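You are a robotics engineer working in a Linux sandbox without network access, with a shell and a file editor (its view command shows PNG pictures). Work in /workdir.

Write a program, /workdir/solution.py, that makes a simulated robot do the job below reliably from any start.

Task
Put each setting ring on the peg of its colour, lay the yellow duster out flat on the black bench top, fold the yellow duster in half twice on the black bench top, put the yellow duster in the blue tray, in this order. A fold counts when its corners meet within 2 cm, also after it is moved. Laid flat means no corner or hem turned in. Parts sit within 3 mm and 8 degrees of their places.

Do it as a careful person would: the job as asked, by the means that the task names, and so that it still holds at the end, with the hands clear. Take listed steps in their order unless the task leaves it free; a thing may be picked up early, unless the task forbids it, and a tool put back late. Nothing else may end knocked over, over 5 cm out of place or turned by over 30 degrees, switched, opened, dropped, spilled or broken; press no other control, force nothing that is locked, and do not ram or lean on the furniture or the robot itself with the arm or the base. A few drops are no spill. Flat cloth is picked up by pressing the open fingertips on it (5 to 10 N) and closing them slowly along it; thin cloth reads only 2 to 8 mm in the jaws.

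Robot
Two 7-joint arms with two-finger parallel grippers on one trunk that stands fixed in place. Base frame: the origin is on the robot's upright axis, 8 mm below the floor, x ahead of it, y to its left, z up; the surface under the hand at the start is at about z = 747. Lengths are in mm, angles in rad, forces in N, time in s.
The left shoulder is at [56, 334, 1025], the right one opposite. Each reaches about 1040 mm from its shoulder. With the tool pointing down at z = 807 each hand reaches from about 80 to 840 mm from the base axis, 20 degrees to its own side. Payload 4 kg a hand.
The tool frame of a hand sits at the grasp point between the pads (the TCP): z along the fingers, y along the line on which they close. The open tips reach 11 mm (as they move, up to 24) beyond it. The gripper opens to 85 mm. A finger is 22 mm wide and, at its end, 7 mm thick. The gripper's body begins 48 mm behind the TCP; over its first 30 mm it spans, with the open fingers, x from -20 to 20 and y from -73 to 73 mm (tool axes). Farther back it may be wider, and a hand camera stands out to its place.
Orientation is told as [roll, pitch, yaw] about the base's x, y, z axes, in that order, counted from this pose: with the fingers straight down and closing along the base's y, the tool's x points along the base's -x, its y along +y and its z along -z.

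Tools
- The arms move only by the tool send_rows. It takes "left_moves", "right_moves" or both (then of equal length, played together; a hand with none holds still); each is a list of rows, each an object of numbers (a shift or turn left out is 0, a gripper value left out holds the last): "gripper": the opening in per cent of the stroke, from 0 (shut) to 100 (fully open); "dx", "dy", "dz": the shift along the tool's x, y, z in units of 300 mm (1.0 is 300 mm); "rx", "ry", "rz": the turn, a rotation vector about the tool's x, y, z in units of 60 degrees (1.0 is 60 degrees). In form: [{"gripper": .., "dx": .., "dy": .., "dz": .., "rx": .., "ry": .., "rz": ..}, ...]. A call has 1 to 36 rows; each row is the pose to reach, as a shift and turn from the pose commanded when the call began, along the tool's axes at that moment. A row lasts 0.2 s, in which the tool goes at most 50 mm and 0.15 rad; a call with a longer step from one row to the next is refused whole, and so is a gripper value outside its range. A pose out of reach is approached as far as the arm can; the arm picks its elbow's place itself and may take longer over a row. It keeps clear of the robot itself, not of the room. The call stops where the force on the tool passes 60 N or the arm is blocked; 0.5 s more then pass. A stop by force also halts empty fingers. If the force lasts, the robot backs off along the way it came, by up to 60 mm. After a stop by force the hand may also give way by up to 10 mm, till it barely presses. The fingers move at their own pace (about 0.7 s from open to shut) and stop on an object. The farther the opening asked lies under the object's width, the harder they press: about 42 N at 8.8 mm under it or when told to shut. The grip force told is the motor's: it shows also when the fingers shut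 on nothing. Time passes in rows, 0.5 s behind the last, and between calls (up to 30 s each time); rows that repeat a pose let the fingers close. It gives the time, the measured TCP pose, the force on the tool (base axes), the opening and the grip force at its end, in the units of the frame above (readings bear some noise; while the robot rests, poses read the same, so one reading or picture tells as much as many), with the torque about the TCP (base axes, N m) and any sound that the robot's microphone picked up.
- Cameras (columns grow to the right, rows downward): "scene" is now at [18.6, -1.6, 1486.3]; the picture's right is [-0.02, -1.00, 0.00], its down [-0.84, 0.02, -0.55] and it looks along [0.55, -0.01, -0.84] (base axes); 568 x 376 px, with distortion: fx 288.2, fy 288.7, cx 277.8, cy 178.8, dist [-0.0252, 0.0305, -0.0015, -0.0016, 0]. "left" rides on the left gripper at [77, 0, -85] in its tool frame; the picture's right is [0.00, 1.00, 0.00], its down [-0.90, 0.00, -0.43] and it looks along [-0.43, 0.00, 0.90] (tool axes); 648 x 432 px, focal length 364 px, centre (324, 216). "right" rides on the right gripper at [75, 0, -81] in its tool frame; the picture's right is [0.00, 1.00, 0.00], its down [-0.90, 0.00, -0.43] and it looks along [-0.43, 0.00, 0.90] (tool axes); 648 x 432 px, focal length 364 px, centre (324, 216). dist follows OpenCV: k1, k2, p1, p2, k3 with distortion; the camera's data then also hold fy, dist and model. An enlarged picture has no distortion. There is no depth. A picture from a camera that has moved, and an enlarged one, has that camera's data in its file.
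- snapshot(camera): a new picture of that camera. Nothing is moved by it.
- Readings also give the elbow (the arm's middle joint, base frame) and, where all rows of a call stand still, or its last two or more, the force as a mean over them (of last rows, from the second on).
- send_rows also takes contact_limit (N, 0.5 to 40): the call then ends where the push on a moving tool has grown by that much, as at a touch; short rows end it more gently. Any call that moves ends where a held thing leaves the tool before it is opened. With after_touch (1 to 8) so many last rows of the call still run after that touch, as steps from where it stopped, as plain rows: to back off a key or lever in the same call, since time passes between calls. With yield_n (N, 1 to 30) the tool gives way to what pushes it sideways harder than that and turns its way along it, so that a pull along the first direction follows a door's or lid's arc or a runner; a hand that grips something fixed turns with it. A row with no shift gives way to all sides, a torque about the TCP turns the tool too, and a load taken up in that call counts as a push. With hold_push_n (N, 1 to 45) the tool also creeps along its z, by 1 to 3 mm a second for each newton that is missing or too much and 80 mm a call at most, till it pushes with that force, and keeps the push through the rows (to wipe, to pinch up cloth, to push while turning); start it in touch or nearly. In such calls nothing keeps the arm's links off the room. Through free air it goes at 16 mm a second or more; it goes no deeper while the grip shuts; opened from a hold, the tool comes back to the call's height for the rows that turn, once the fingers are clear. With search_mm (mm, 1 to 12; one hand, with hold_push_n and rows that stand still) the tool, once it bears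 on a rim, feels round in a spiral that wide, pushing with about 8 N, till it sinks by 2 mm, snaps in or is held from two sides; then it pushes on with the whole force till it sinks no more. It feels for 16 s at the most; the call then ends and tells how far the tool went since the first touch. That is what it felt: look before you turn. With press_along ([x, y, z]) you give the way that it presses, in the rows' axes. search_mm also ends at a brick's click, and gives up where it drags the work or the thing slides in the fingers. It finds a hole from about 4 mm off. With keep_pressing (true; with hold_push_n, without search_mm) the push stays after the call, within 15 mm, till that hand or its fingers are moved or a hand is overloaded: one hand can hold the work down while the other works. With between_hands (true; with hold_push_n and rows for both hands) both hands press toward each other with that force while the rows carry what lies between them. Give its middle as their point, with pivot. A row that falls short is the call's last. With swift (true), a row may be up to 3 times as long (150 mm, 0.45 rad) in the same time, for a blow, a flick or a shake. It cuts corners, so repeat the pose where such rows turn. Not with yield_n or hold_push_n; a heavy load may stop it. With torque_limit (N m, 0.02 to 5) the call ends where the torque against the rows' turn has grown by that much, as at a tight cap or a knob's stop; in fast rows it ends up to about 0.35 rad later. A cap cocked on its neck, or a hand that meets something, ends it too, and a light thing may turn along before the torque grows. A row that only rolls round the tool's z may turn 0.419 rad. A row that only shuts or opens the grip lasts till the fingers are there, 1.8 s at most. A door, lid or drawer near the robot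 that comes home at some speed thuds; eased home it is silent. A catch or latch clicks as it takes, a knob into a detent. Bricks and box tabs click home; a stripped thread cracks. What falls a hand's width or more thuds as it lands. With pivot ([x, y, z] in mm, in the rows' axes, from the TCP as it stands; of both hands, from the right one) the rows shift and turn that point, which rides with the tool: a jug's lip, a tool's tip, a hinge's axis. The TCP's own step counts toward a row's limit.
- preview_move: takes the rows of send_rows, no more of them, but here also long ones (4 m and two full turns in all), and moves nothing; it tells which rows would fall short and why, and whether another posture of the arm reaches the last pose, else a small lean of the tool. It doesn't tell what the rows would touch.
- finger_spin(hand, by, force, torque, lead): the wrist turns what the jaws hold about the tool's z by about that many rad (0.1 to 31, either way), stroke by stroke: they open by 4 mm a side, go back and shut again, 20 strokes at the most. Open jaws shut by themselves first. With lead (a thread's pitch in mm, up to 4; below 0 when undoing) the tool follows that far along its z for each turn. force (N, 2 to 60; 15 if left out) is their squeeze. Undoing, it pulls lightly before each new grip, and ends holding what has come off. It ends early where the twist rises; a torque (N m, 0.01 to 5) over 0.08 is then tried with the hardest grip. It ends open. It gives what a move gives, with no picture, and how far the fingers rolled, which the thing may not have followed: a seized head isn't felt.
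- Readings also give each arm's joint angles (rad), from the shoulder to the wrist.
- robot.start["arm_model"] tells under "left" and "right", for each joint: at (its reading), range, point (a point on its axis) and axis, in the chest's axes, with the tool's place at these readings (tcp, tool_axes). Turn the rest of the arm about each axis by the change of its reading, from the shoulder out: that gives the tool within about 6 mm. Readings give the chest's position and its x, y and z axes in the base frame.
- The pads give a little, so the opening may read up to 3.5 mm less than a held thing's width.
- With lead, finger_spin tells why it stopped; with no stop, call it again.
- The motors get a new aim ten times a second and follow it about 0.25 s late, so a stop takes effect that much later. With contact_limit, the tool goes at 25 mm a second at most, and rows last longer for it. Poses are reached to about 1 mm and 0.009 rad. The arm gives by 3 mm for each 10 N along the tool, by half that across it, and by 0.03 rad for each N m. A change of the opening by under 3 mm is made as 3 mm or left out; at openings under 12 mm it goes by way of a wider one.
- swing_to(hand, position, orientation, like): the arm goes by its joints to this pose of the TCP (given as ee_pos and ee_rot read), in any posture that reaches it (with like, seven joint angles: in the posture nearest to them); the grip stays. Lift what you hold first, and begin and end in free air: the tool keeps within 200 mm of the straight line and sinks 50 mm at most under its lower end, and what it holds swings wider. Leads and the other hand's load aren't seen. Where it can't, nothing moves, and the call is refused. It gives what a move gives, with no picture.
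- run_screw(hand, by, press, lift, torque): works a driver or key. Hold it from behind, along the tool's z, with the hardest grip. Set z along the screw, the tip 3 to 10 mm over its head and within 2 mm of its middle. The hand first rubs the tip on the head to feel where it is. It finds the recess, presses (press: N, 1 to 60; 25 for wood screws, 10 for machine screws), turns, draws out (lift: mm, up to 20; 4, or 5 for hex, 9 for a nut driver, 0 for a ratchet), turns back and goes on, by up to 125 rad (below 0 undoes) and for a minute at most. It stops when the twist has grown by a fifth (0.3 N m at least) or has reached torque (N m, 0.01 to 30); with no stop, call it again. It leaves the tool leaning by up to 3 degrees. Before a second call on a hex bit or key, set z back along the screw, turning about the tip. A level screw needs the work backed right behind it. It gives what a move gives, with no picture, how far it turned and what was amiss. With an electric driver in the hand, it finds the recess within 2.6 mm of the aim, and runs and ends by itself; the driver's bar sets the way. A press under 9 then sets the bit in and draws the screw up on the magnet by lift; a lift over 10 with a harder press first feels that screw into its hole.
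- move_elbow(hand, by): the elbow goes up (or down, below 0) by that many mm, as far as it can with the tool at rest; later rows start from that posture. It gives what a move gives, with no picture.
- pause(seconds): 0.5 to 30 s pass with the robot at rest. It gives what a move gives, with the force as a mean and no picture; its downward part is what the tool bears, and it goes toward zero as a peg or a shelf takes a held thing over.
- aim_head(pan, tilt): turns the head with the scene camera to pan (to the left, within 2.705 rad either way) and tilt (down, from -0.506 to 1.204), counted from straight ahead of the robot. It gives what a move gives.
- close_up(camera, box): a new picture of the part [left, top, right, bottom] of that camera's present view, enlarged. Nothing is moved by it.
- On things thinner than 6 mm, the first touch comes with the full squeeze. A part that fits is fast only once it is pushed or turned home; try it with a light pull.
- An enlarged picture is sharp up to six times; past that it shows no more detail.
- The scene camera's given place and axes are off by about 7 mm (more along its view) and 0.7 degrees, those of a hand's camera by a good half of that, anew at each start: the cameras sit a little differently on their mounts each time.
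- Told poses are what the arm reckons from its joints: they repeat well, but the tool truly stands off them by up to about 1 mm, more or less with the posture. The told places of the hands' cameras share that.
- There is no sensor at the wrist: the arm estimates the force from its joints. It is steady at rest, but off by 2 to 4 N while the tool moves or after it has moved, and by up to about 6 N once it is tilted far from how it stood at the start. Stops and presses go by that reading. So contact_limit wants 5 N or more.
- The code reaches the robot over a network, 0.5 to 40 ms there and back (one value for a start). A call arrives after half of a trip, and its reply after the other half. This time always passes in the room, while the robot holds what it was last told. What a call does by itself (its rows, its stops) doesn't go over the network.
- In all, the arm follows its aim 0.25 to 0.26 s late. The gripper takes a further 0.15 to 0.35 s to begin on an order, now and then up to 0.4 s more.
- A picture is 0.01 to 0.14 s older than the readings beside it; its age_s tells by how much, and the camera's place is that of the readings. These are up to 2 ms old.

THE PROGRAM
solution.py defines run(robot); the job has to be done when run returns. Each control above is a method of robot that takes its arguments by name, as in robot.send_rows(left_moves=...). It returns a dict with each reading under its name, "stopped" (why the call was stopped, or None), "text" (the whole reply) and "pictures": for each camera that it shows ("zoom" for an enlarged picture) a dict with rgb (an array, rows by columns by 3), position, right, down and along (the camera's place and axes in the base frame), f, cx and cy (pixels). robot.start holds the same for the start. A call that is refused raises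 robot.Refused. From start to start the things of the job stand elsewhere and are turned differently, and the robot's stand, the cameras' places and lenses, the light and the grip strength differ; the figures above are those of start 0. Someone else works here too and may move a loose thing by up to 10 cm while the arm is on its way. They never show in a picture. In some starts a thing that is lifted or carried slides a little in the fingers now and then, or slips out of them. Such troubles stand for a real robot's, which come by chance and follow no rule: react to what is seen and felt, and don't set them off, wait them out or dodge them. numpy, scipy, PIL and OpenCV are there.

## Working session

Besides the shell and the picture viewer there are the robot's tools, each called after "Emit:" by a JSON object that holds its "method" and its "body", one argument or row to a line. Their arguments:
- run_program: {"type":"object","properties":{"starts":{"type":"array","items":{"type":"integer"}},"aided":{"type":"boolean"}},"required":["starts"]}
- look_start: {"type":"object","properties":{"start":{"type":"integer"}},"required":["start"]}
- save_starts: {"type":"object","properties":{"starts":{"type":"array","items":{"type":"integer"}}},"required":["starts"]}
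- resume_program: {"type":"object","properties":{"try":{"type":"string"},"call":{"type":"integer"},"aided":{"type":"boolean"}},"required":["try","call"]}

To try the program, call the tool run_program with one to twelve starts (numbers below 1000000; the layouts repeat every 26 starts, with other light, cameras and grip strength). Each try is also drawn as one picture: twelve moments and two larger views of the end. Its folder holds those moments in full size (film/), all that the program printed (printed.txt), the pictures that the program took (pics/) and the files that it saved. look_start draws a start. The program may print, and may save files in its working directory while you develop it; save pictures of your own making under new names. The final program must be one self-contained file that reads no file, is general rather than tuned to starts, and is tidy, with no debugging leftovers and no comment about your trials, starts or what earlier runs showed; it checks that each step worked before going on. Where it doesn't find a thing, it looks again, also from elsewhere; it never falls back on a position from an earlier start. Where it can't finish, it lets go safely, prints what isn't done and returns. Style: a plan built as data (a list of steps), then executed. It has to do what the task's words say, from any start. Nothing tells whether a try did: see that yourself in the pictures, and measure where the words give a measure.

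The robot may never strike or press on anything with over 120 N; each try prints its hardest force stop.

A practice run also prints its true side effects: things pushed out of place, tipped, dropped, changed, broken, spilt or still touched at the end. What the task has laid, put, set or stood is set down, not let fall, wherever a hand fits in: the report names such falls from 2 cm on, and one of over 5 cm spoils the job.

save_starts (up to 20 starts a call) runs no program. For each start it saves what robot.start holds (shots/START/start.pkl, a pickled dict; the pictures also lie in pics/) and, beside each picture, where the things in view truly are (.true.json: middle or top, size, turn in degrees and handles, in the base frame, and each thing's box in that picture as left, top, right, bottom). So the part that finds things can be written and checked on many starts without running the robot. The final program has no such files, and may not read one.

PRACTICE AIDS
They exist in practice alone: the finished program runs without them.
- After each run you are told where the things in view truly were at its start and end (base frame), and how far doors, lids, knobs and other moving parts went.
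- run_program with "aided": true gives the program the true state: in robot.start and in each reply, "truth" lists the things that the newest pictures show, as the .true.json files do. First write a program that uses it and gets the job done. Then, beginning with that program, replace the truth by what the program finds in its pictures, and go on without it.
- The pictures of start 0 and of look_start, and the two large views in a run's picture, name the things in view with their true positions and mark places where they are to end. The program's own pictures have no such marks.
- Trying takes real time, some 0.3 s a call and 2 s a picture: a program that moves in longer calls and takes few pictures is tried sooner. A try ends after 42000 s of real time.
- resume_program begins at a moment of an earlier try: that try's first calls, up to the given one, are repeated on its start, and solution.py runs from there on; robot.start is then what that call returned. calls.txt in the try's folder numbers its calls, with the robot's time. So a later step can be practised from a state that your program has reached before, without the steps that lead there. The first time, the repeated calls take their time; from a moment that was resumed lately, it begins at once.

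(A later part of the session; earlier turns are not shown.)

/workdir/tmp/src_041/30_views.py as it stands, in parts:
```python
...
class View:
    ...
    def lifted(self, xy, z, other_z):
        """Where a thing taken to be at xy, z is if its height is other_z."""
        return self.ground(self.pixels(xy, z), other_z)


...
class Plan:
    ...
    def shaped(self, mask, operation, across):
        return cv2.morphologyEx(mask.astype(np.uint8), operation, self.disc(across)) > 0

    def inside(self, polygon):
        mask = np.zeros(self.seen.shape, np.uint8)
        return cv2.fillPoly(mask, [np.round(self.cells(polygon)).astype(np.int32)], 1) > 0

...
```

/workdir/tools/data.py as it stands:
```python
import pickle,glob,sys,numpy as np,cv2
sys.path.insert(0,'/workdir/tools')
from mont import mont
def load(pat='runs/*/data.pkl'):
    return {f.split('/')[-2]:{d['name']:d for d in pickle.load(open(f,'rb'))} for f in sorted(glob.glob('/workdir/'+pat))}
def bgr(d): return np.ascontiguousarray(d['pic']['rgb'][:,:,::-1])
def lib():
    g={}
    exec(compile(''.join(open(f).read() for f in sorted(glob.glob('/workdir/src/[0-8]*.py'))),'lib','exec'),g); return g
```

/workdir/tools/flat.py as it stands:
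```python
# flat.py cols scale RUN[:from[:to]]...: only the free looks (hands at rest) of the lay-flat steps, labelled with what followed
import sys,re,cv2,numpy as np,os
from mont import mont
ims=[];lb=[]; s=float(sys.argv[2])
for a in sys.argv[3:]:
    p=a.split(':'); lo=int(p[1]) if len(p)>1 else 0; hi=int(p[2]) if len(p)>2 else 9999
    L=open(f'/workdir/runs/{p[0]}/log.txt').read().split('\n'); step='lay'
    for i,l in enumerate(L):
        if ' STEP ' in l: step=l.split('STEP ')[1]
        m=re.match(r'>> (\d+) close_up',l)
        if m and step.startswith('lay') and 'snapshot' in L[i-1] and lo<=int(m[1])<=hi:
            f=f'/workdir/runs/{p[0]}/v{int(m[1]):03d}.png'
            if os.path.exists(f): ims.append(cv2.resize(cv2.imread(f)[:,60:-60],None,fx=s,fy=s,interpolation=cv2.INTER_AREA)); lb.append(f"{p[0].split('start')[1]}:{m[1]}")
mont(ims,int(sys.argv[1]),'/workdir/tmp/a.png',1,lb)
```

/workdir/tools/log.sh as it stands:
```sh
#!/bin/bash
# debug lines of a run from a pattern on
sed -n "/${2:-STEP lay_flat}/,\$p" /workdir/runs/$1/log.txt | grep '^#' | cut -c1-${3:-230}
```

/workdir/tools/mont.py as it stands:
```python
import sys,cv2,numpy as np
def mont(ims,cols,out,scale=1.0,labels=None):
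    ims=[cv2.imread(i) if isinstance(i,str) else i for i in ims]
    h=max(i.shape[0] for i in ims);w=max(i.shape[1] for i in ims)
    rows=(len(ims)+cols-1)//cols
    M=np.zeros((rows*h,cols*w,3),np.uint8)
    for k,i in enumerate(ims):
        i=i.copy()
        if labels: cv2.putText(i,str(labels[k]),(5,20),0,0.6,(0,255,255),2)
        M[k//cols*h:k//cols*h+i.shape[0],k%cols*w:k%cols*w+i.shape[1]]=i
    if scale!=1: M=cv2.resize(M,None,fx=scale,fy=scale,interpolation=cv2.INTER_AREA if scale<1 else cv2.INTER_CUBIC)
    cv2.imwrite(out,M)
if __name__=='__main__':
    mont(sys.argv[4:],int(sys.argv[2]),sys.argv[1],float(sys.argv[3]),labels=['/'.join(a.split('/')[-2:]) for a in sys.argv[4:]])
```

View /workdir/tmp/a.png

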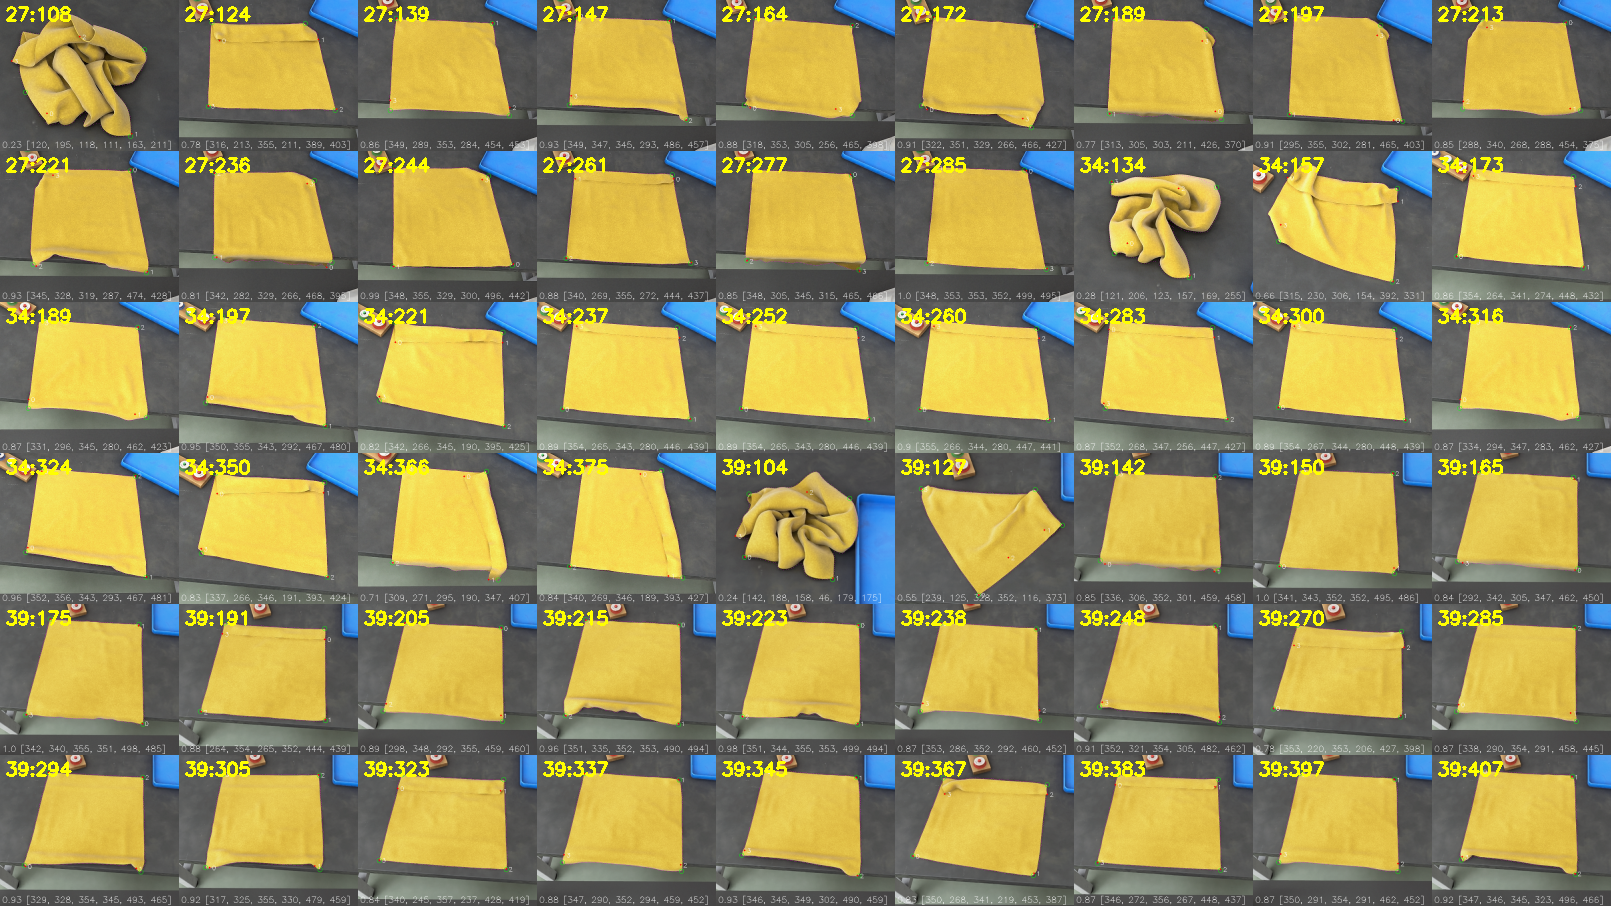

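```bash
cd /workdir; export PYTHONPATH=$PYTHONPATH:tools; f(){ sed -n "/^#$2 /,/^#$3 SETB/p" runs/050_start$1/log.txt | grep -v "strayed\|close_up\|snapshot\|rect\| hem \|STEP" | sed 's/ F\[[^]]*\]//g' | cut -c1-330; }; f 32 195 210; echo; f 27 544 545; echo; f 34 375 376; python3 tools/flat.py 9 0.4 050_start32:170 050_start28:184:555
```

```text
#195 TRUE 0.42 [13, 211, 184, 295, 210, 303] [[251, 8, 741], [245, -4, 741], [438, -89, 751], [541, 64, 742]]
#195   grips ('left', [293.2,  10.9], [107.1,  -0. ,   0. ]) ('right', [ 335.5, -126.7], [107.1,  -0. ,   0. ]) 4.87
>> 196 send_ 13 2s t352.1 | l [291.1, 11.5, 808.2] y107 w37.6 e194 j-0.0 | r [334.0, -128.3, 807.3] y107 w38.4 e-213 j-1.8
>> 197 send_ 9 5s t354.4 | l [293.1, 12.8, 767.1] y107 w37.6 e164 j-0.1 | r [335.4, -128.6, 765.7] y107 w38.4 e-190 j-1.8
>> 199 send_ 3 5s t355.6 | l [293.0, 13.0, 765.3] y107 w38.0 e163 j-0.1 | r [335.9, -128.3, 764.1] y107 w38.8 e-189 j-1.8
>> 200 send_ 6 48s t362.9 | l [294.3, 12.6, 766.8] y107 w3.2 e165 j-0.1 | r [337.6, -127.8, 765.8] y107 w4.8 e-191 j-1.8
#200   pinch [3.2, 4.8]
>> 201 send_ 4 12s t364.3 | l [293.3, 13.1, 830.9] y107 w2.8 e206 j0.0 | r [335.8, -128.6, 830.1] y107 w4.4 e-221 j-1.8
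>> 202 send_ 15 39s t371.6 | l [499.3, 61.5, 1125.2] y94 w2.8 e334 j0.3 | r [508.0, -76.0, 1125.0] y91 w4.0 e-223 j-2.0 left hand out of reach, approached as far as the arm can: row 14 (row 14: the arm would meet the other arm; short by 14.0 mm and 0.017 rad)
#202 SETBACK the left hand fell short of its pose
>> 203 send_ 14 8s t373.3 | r [438.9, -188.3, 1101.7] y125 w4.0 e-286 j-1.3 stopped in row 6 (left hand): the held thing left the tool; the commanded pose is now the measured one
>> 204 send_ 1 2s t374.0 | l [491.3, 49.3, 1121.2] y92 w0.0 e299 j0.4
>> 205 send_ 1 2s t374.7 | r [439.0, -188.2, 1101.7] y125 w4.0 e-286 j-1.3
>> 206 move_ 0 10s t377.8 | l [491.1, 49.0, 1121.3] y92 w0.0 e248 j0.8 left hand out of reach, approached as far as the arm can: row 1
>> 207 send_ 13 12s t380.9 | l [329.7, 400.4, 1029.7] y-180 w0.0 e332 j0.3 | r [329.9, -400.2, 1029.3] y-180 w4.0 e-338 j0.2
#209 TRUE 0.11 [33, 160, 29, 158, 150, 172] [[308, -414, 873], [277, -422, 884], [275, -349, 741], [293, -326, 742]]
#209   grips ('left', [ 306.8, -362.7], [98.2, -1.2,  8.5]) ('right', [ 329.5, -520. ], [98.2, -0. ,  0. ]) 32.04
>> 210 send_ 22 9s t386.6 | l [304.7, -352.5, 891.5] y99 w38.0 e3 j0.1 | r [335.5, -528.6, 878.1] y107 w38.0 e-305 j-0.8 stops so far: 1, the hardest at 107 N stopped in row 22 (right hand): the force on the tool passed its limit at 107 N (the readings are from after the stop); the commanded pose is now the measured o
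#210 SETBACK stopped in row 22 (right hand): the force on the tool passed its limit at 107 N (the readings are from after the stop); the commanded pose is now the measured one

#544 TRUE 0.98 [347, 349, 336, 331, 489, 475] [[199, 47, 725], [174, -300, 724], [522, -320, 744], [528, 16, 751]]
#544   grips ('left', [ 185. , -252.1], [175.3, -17.1,   1.4]) ('right', [ 516.9, -279.3], [175.3,  -0. ,   0. ]) 132.4
>> 545 send_ 20 3s t1129.5 | l [178.2, -250.1, 852.8] y175 w38.0 e25 j-1.6 | r [517.4, -279.3, 843.0] y175 w38.0 e-330 j-0.3 left hand out of reach, approached as far as the arm can: row 19 (row 19: the arm would meet the other arm; short by 11.0 mm and 0.0 rad)
#545 SETBACK the left hand fell short of its pose

#375 TRUE 0.84 [340, 269, 346, 189, 393, 427] [[547, -228, 740], [208, -255, 740], [236, 13, 737], [578, -41, 746]]
#375   grips ('left', [ 217.1, -253.8], [178.2, -17.2,   0.5]) ('right', [ 554. , -264.1], [178.2,  -0. ,   0. ]) 110.38
>> 376 send_ 20 3s t758.4 | l [211.4, -241.1, 873.7] y178 w38.0 e38 j-1.8 | r [554.8, -264.8, 875.3] y178 w38.0 e-302 j-0.2 left hand out of reach, approached as far as the arm can: row 18 (row 18: the arm would meet the other arm; short by 13.0 mm and 0.0 rad)
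#376 SETBACK the left hand fell short of its pose
```

View /workdir/tmp/a.png

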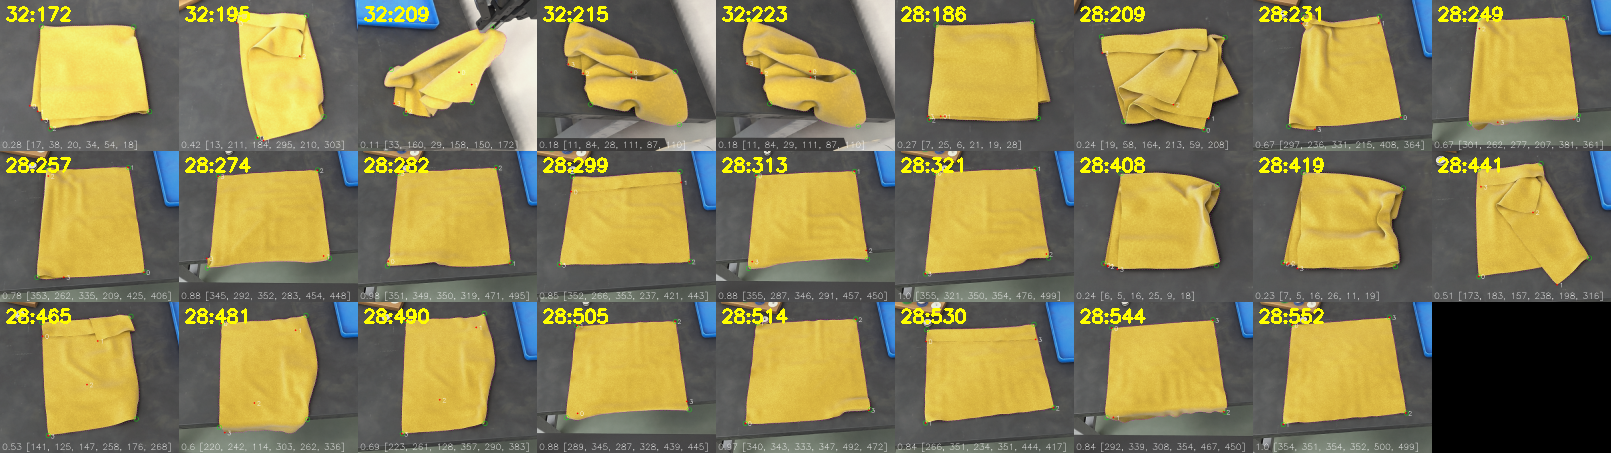

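```bash
cd /workdir; export PYTHONPATH=$PYTHONPATH:tools; sed -n '/STEP put the white/,/STEP put the blue/p' runs/050_start28/log.txt | sed 's/ F\[[^]]*\]//g; s/ e[0-9-]* j[0-9.-]*//' | cut -c1-130 | sed -n '8,60p'; tools/log.sh 050_start28 "STEP see"; ls runs/050_start28/pics | grep png | sed -n '18,30p' | tr '\n' ' '; ls runs/050_start28/pics | grep png | tail -3
```

```text
>> 42 send_ 3 1s t78.6 | l [382.3, 311.0, 759.1] y176 w25.7
>> 43 snapshot {'camera': 'left'}
#43 width 25.7 [-0.6 -0. ] -0.46 0.8
>> 44 send_ 14 4s t82.0 | l [672.7, 216.1, 807.8] y-137 w25.7
>> 45 snapshot {'camera': 'left'}
#45 held [2.1 1.6] -0.37 0.77 disc [-0.   0.3] -0.37 1.0
#45 SETBACK the white ring has shifted in the fingers
>> 46 send_ 7 2s t84.1 | l [582.9, 245.9, 805.7] y-138 w25.7
>> 47 send_ 13 1s t85.3 | l [583.3, 246.3, 791.8] y-137 w15.1 stopped in row 4 (left hand): the held thing left the tool; the comm
>> 48 send_ 1 1s t86.4 | l [583.2, 246.3, 791.7] y-137 w35.3
>> 49 send_ 2 1s t87.4 | l [583.7, 246.2, 873.1] y-138 w35.3
>> 50 send_ 10 2s t89.9 | l [329.3, 399.2, 1030.4] y-180 w35.3
#50 STEP put the white ring on its peg
>> 51 send_ 1 1s t91.2 | l [329.6, 399.0, 1030.3] y-180 w85.2
>> 52 send_ 12 2s t94.3 | l [710.3, 316.6, 919.4] y179 w85.2
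>> 53 snapshot {'camera': 'left'}
#53 stand [221.5  67.1] [218.3  64.7] [ 1.4 -0.9]
>> 54 send_ 5 1s t96.0 | l [689.4, 231.6, 858.3] y171 w85.2
>> 55 snapshot {'camera': 'left'}
#55 STEP put the blue ring on its peg
#598 STEP see that the rings are still on their pegs
#601 stand [221.1  66.4] [218.3  64.7] [1.3 0.2]
046_zoom.png 048_left.png 051_left.png 054_left.png 057_left.png 067_left.png 069_left.png 071_left.png 074_left.png 077_left.png 080_left.png 087_left.png 089_left.png 640_scene.png
641_zoom.png
644_left.png
```

```bash
cd /workdir; export PYTHONPATH=$PYTHONPATH:tools; ls runs/050_start28/pics | sed -n '40,46p' | tr '\n' ' '; nproc; cat > tmp/t7.py <<'E'
import glob,pickle,base64,json,sys,numpy as np,cv2,re
from data import lib
from multiprocessing import Pool
g=lib(); g['DBG']=lambda *a:0
def one(run):
    st=sorted(glob.glob(run+'/state*.txt')); out=[]
    d=pickle.loads(base64.b64decode(open(st[0]).read()))
    fs=sorted(glob.glob(run+'/pics/*_left.png'))
    done='STEP see' in open(run+'/log.txt').read()
    for f,full in [(f,0) for f in fs[1:6]]+[(f,1) for f in fs[-1:] if done]+[(run+f'/pics/{n}_left.png',0) for n in('067','069') if '050_start28' in run]+[(run+f'/pics/{n}_left.png',1) for n in(230,232,234,236) if '041_start8' in run]:
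        p=json.load(open(f.replace('.png','.json'))); p['rgb']=cv2.imread(f)[:,:,::-1]
        ax=np.column_stack([p[k] for k in('right','down','along')]); mount=ax@np.array([[0,1,0],[-.9,0,-.436],[-.436,0,.9]])
        v=g['View'](p,mount,d['errors']['left'])
        for c in g['COLOURS']:
            xy,R=d['pegs'][c][0],{'white':12.8,'blue':14.8,'green':15.8,'red':18.8}[c]
            plan=g['Plan'](v,xy,40,d['z']+32,4)
            rims=[g['rim_near'](plan,q,R,2.5) for q in (xy,*g['circle'](xy,4)[::2])]
            s=[max([r.support for r in rims if g['dist'](r.xy,xy)<7 and abs(r.radius-R)<t],default=0) for t in (1.2,0.7)]
            out.append((c,full and not('050_start28' in run and c=='white'),*s))
    return out
R=sum(Pool(4).map(one,sorted(glob.glob('runs/050_*')+glob.glob('runs/041_*'))),[])
for c in g['COLOURS']:
    for k in (2,3):
        print(c,k,'empty max',np.sort([r[k] for r in R if r[0]==c and not r[1]])[-5:].round(2),'full min',np.sort([r[k] for r in R if r[0]==c and r[1]])[:8].round(2))
E
python3 tmp/t7.py
```

```text
051_left.png 054_left.json 054_left.png 057_left.json 057_left.png 067_left.json 067_left.png 2
white 2 empty max [0.6  0.61 0.61 0.62 0.62] full min [0.51 0.57 0.57 0.75 0.75 0.77 0.79 0.82]
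white 3 empty max [0.58 0.58 0.61 0.61 0.62] full min [0.51 0.57 0.57 0.75 0.75 0.77 0.79 0.82]
blue 2 empty max [0.57 0.57 0.57 0.58 0.62] full min [0.97 0.98 0.98 0.98 1.   1.   1.   1.  ]
blue 3 empty max [0.54 0.54 0.56 0.57 0.62] full min [0.97 0.98 0.98 0.98 1.   1.   1.   1.  ]
green 2 empty max [0.57 0.57 0.57 0.63 0.64] full min [0.65 0.98 0.98 0.98 0.98 0.99 0.99 0.99]
green 3 empty max [0.56 0.57 0.57 0.57 0.57] full min [0.65 0.98 0.98 0.98 0.98 0.99 0.99 0.99]
red 2 empty max [0.58 0.58 0.59 0.6  0.62] full min [0.79 0.81 0.92 0.98 0.98 0.98 0.98 0.99]
red 3 empty max [0.57 0.57 0.57 0.58 0.58] full min [0.79 0.81 0.92 0.98 0.98 0.98 0.98 0.99]
```

```bash
cd /workdir; for r in runs/0{27,37,38,39,40,41}_*; do grep -h "sits white" $r/log.txt | awk '{printf "%s ", $NF}'; echo -n "| "; done; echo; grep -h " held " runs/0{41,50}*/log.txt | sed 's/.*\] [-0-9.]* \([0-9.]*\) disc.*/\1/' | sort -n | head -12 | tr '\n' ' '
```

```text
| | | | | | | | 0.84 | 0.65 | 0.83 | 0.71 | 0.86 | 0.68 | 0.81 | 0.7 | 0.88 | 0.79 | 0.95 | 0.88 | 0.88 | | 0.7 | 0.79 | 0.87 | 0.47 | 0.69 | 0.68 | 0.91 0.71 | 0.73 | 0.84 0.81 | 0.52 1.0 0.5 0.58 0.62 0.75 | 0.77 0.78 | 0.78 0.46 0.54 0.58 | 
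#75 SETBACK stopped in row 7 (left hand): the held thing left the tool; the commanded pose is now the measured one #78 SETBACK stopped in row 7 (left hand): the held thing left the tool; the commanded pose is now the measured one >> 179 send_ 23 14s t344.0 | l [520.4, 135.7, 1146.3] y-90 F[-1.2, -0.5, -1.3] w2.3 e243 j-1.9 | r [520.4, -134.7, 1146.8] y-90 F[0.5, -1.5, 0.6] w0.0 e-271 j1.1 stopped in row 15 (right hand): the held thing left the tool; the commanded pose is now the measured one >> 203 send_ 14 8s t373.3 | r [438.9, -188.3, 1101.7] y125 F[-0.7, 4.0, -0.5] w4.0 e-286 j-1.3 stopped in row 6 (left hand): the held thing left the tool; the commanded pose is now the measured one >> 214 send_ 25 5s t362.4 | l [521.4, 92.4, 1141.9] y90 F[-0.2, 0.9, 0.8] w2.5 e269 j1.0 | r [520.8, -91.5, 1141.7] y90 F[-0.5, 1.8, -0.7] w0.8 e-205 j-1.9 stopped in row 6 (right hand): the held thing left the tool; the commanded pose is now the measured one >> 47 send_ 13 1s t85.3 | l [583.3, 246.3, 791.8] y-137 F[0.0, -0.1, -0.5] w15.1 e260 j-0.8 stopped in row 4 (left hand): the held thing left the tool; the commanded pose is now the measured one >> 75 send_ 11 2s t114.7 | l [547.0, 174.8, 807.7] y173 F[-0.8, -0.2, 0.0] w20.5 e234 j-0.1 stopped in row 7 (left hand): the held thing left the tool; the commanded pose is now the measured one >> 78 send_ 12 2s t123.8 | l [586.0, 312.0, 806.1] y-167 F[-1.2, -0.7, -0.9] w22.1 e294 j-0.1 stopped in row 7 (left hand): the held thing left the tool; the commanded pose is now the measured one 0.68 0.69 0.7 0.72 
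```

```bash
cd /workdir; export PYTHONPATH=$PYTHONPATH:tools; cat > tmp/t8.py <<'E'
import glob,pickle,base64,json,sys,numpy as np,cv2,re
from data import lib
from mont import mont
g=lib(); g['DBG']=lambda *a:0
def cases(run):
    d=pickle.loads(base64.b64decode(open(sorted(glob.glob(run+'/state*.txt'))[0]).read()))
    fs=sorted(glob.glob(run+'/pics/*_left.png')); done='STEP see' in open(run+'/log.txt').read() and '050_start28' not in run
    for f,full in [(f,0) for f in fs[1:6]]+[(f,1) for f in fs[-1:] if done]+[(run+f'/pics/{n}_left.png',0) for n in('067','069') if '050_start28' in run]+[(run+f'/pics/{n}_left.png',1) for n in(230,232,234,236,238) if '041_start8' in run]:
        p=json.load(open(f.replace('.png','.json'))); p['rgb']=cv2.imread(f)[:,:,::-1]
        ax=np.column_stack([p[k] for k in('right','down','along')]); mount=ax@np.array([[0,1,0],[-.9,0,-.436],[-.436,0,.9]])
        yield g['View'](p,mount,d['errors']['left']),d,full
if __name__=='__main__':
    ims={0:[],1:[]}
    for run in sorted(glob.glob('runs/050_*')+glob.glob('runs/041_*')):
        for k,(v,d,full) in enumerate(cases(run)):
            if full or k==1: ims[full].append(np.uint8(g['Plan'](v,d['pegs']['white'][0],24,d['z']+32,4).rgb)[:,:,::-1])
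    mont(ims[0][:16]+ims[1][:16],8,'tmp/a.png')
E
python3 tmp/t8.py
```

```text
(no output)
```

View /workdir/tmp/a.png

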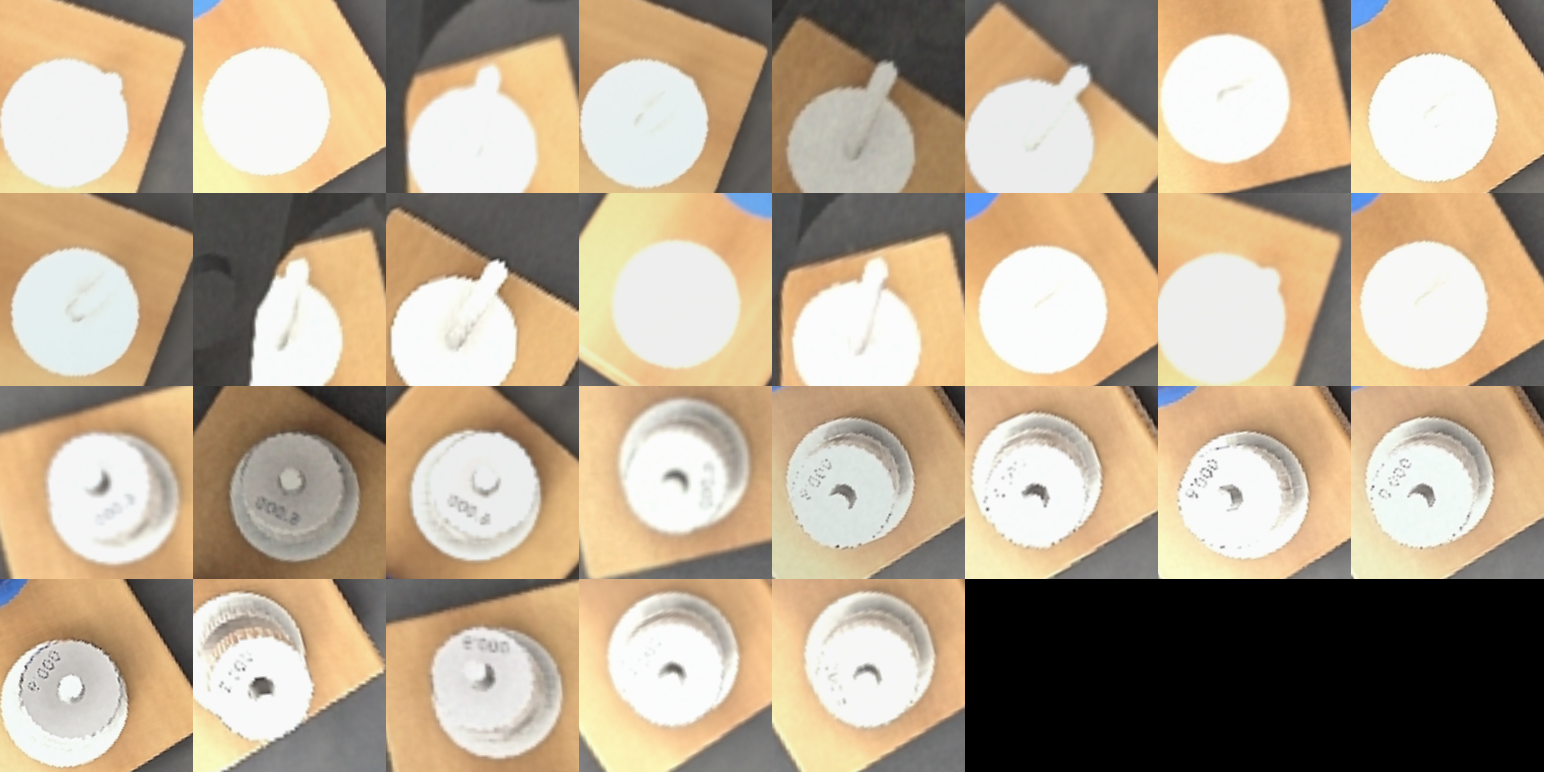

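```bash
cd /workdir; export PYTHONPATH=$PYTHONPATH:tools:tmp; cat > tmp/t9.py <<'E'
from t8 import *
R={0:[],1:[]}
for run in sorted(glob.glob('runs/050_*')+glob.glob('runs/041_*')+glob.glob('runs/040_*')):
    if not glob.glob(run+'/state*'): continue
    for v,d,full in cases(run):
        xy,rad=d['pegs']['white'][:2]; plan=g['Plan'](v,xy,30,d['z']+18,4)
        peg=plan.inside(g['hull_of']([*g['circle'](xy,5),*g['circle'](v.lifted(xy,d['z']+38,plan.z),5)]))
        part=plan.shaped(plan.saturation<0.2,cv2.MORPH_ERODE,4)&plan.inside(g['circle'](xy,rad))&~peg
        if part.sum()<50: continue
        lo,hi=np.percentile(plan.value[part],(10,90)); R[full].append(lo/hi)
print(np.sort(R[0])[:14].round(2),len(R[0])); print(np.sort(R[1]).round(2))
E
python3 tmp/t9.py
```

```text
[0.23 0.28 0.34 0.93 0.94 0.95 0.95 0.95 0.96 0.96 0.97 0.97 0.97 0.98] 107
[0.64 0.66 0.66 0.67 0.72 0.72 0.72 0.74 0.78 0.79 0.82 0.85 0.91]
```

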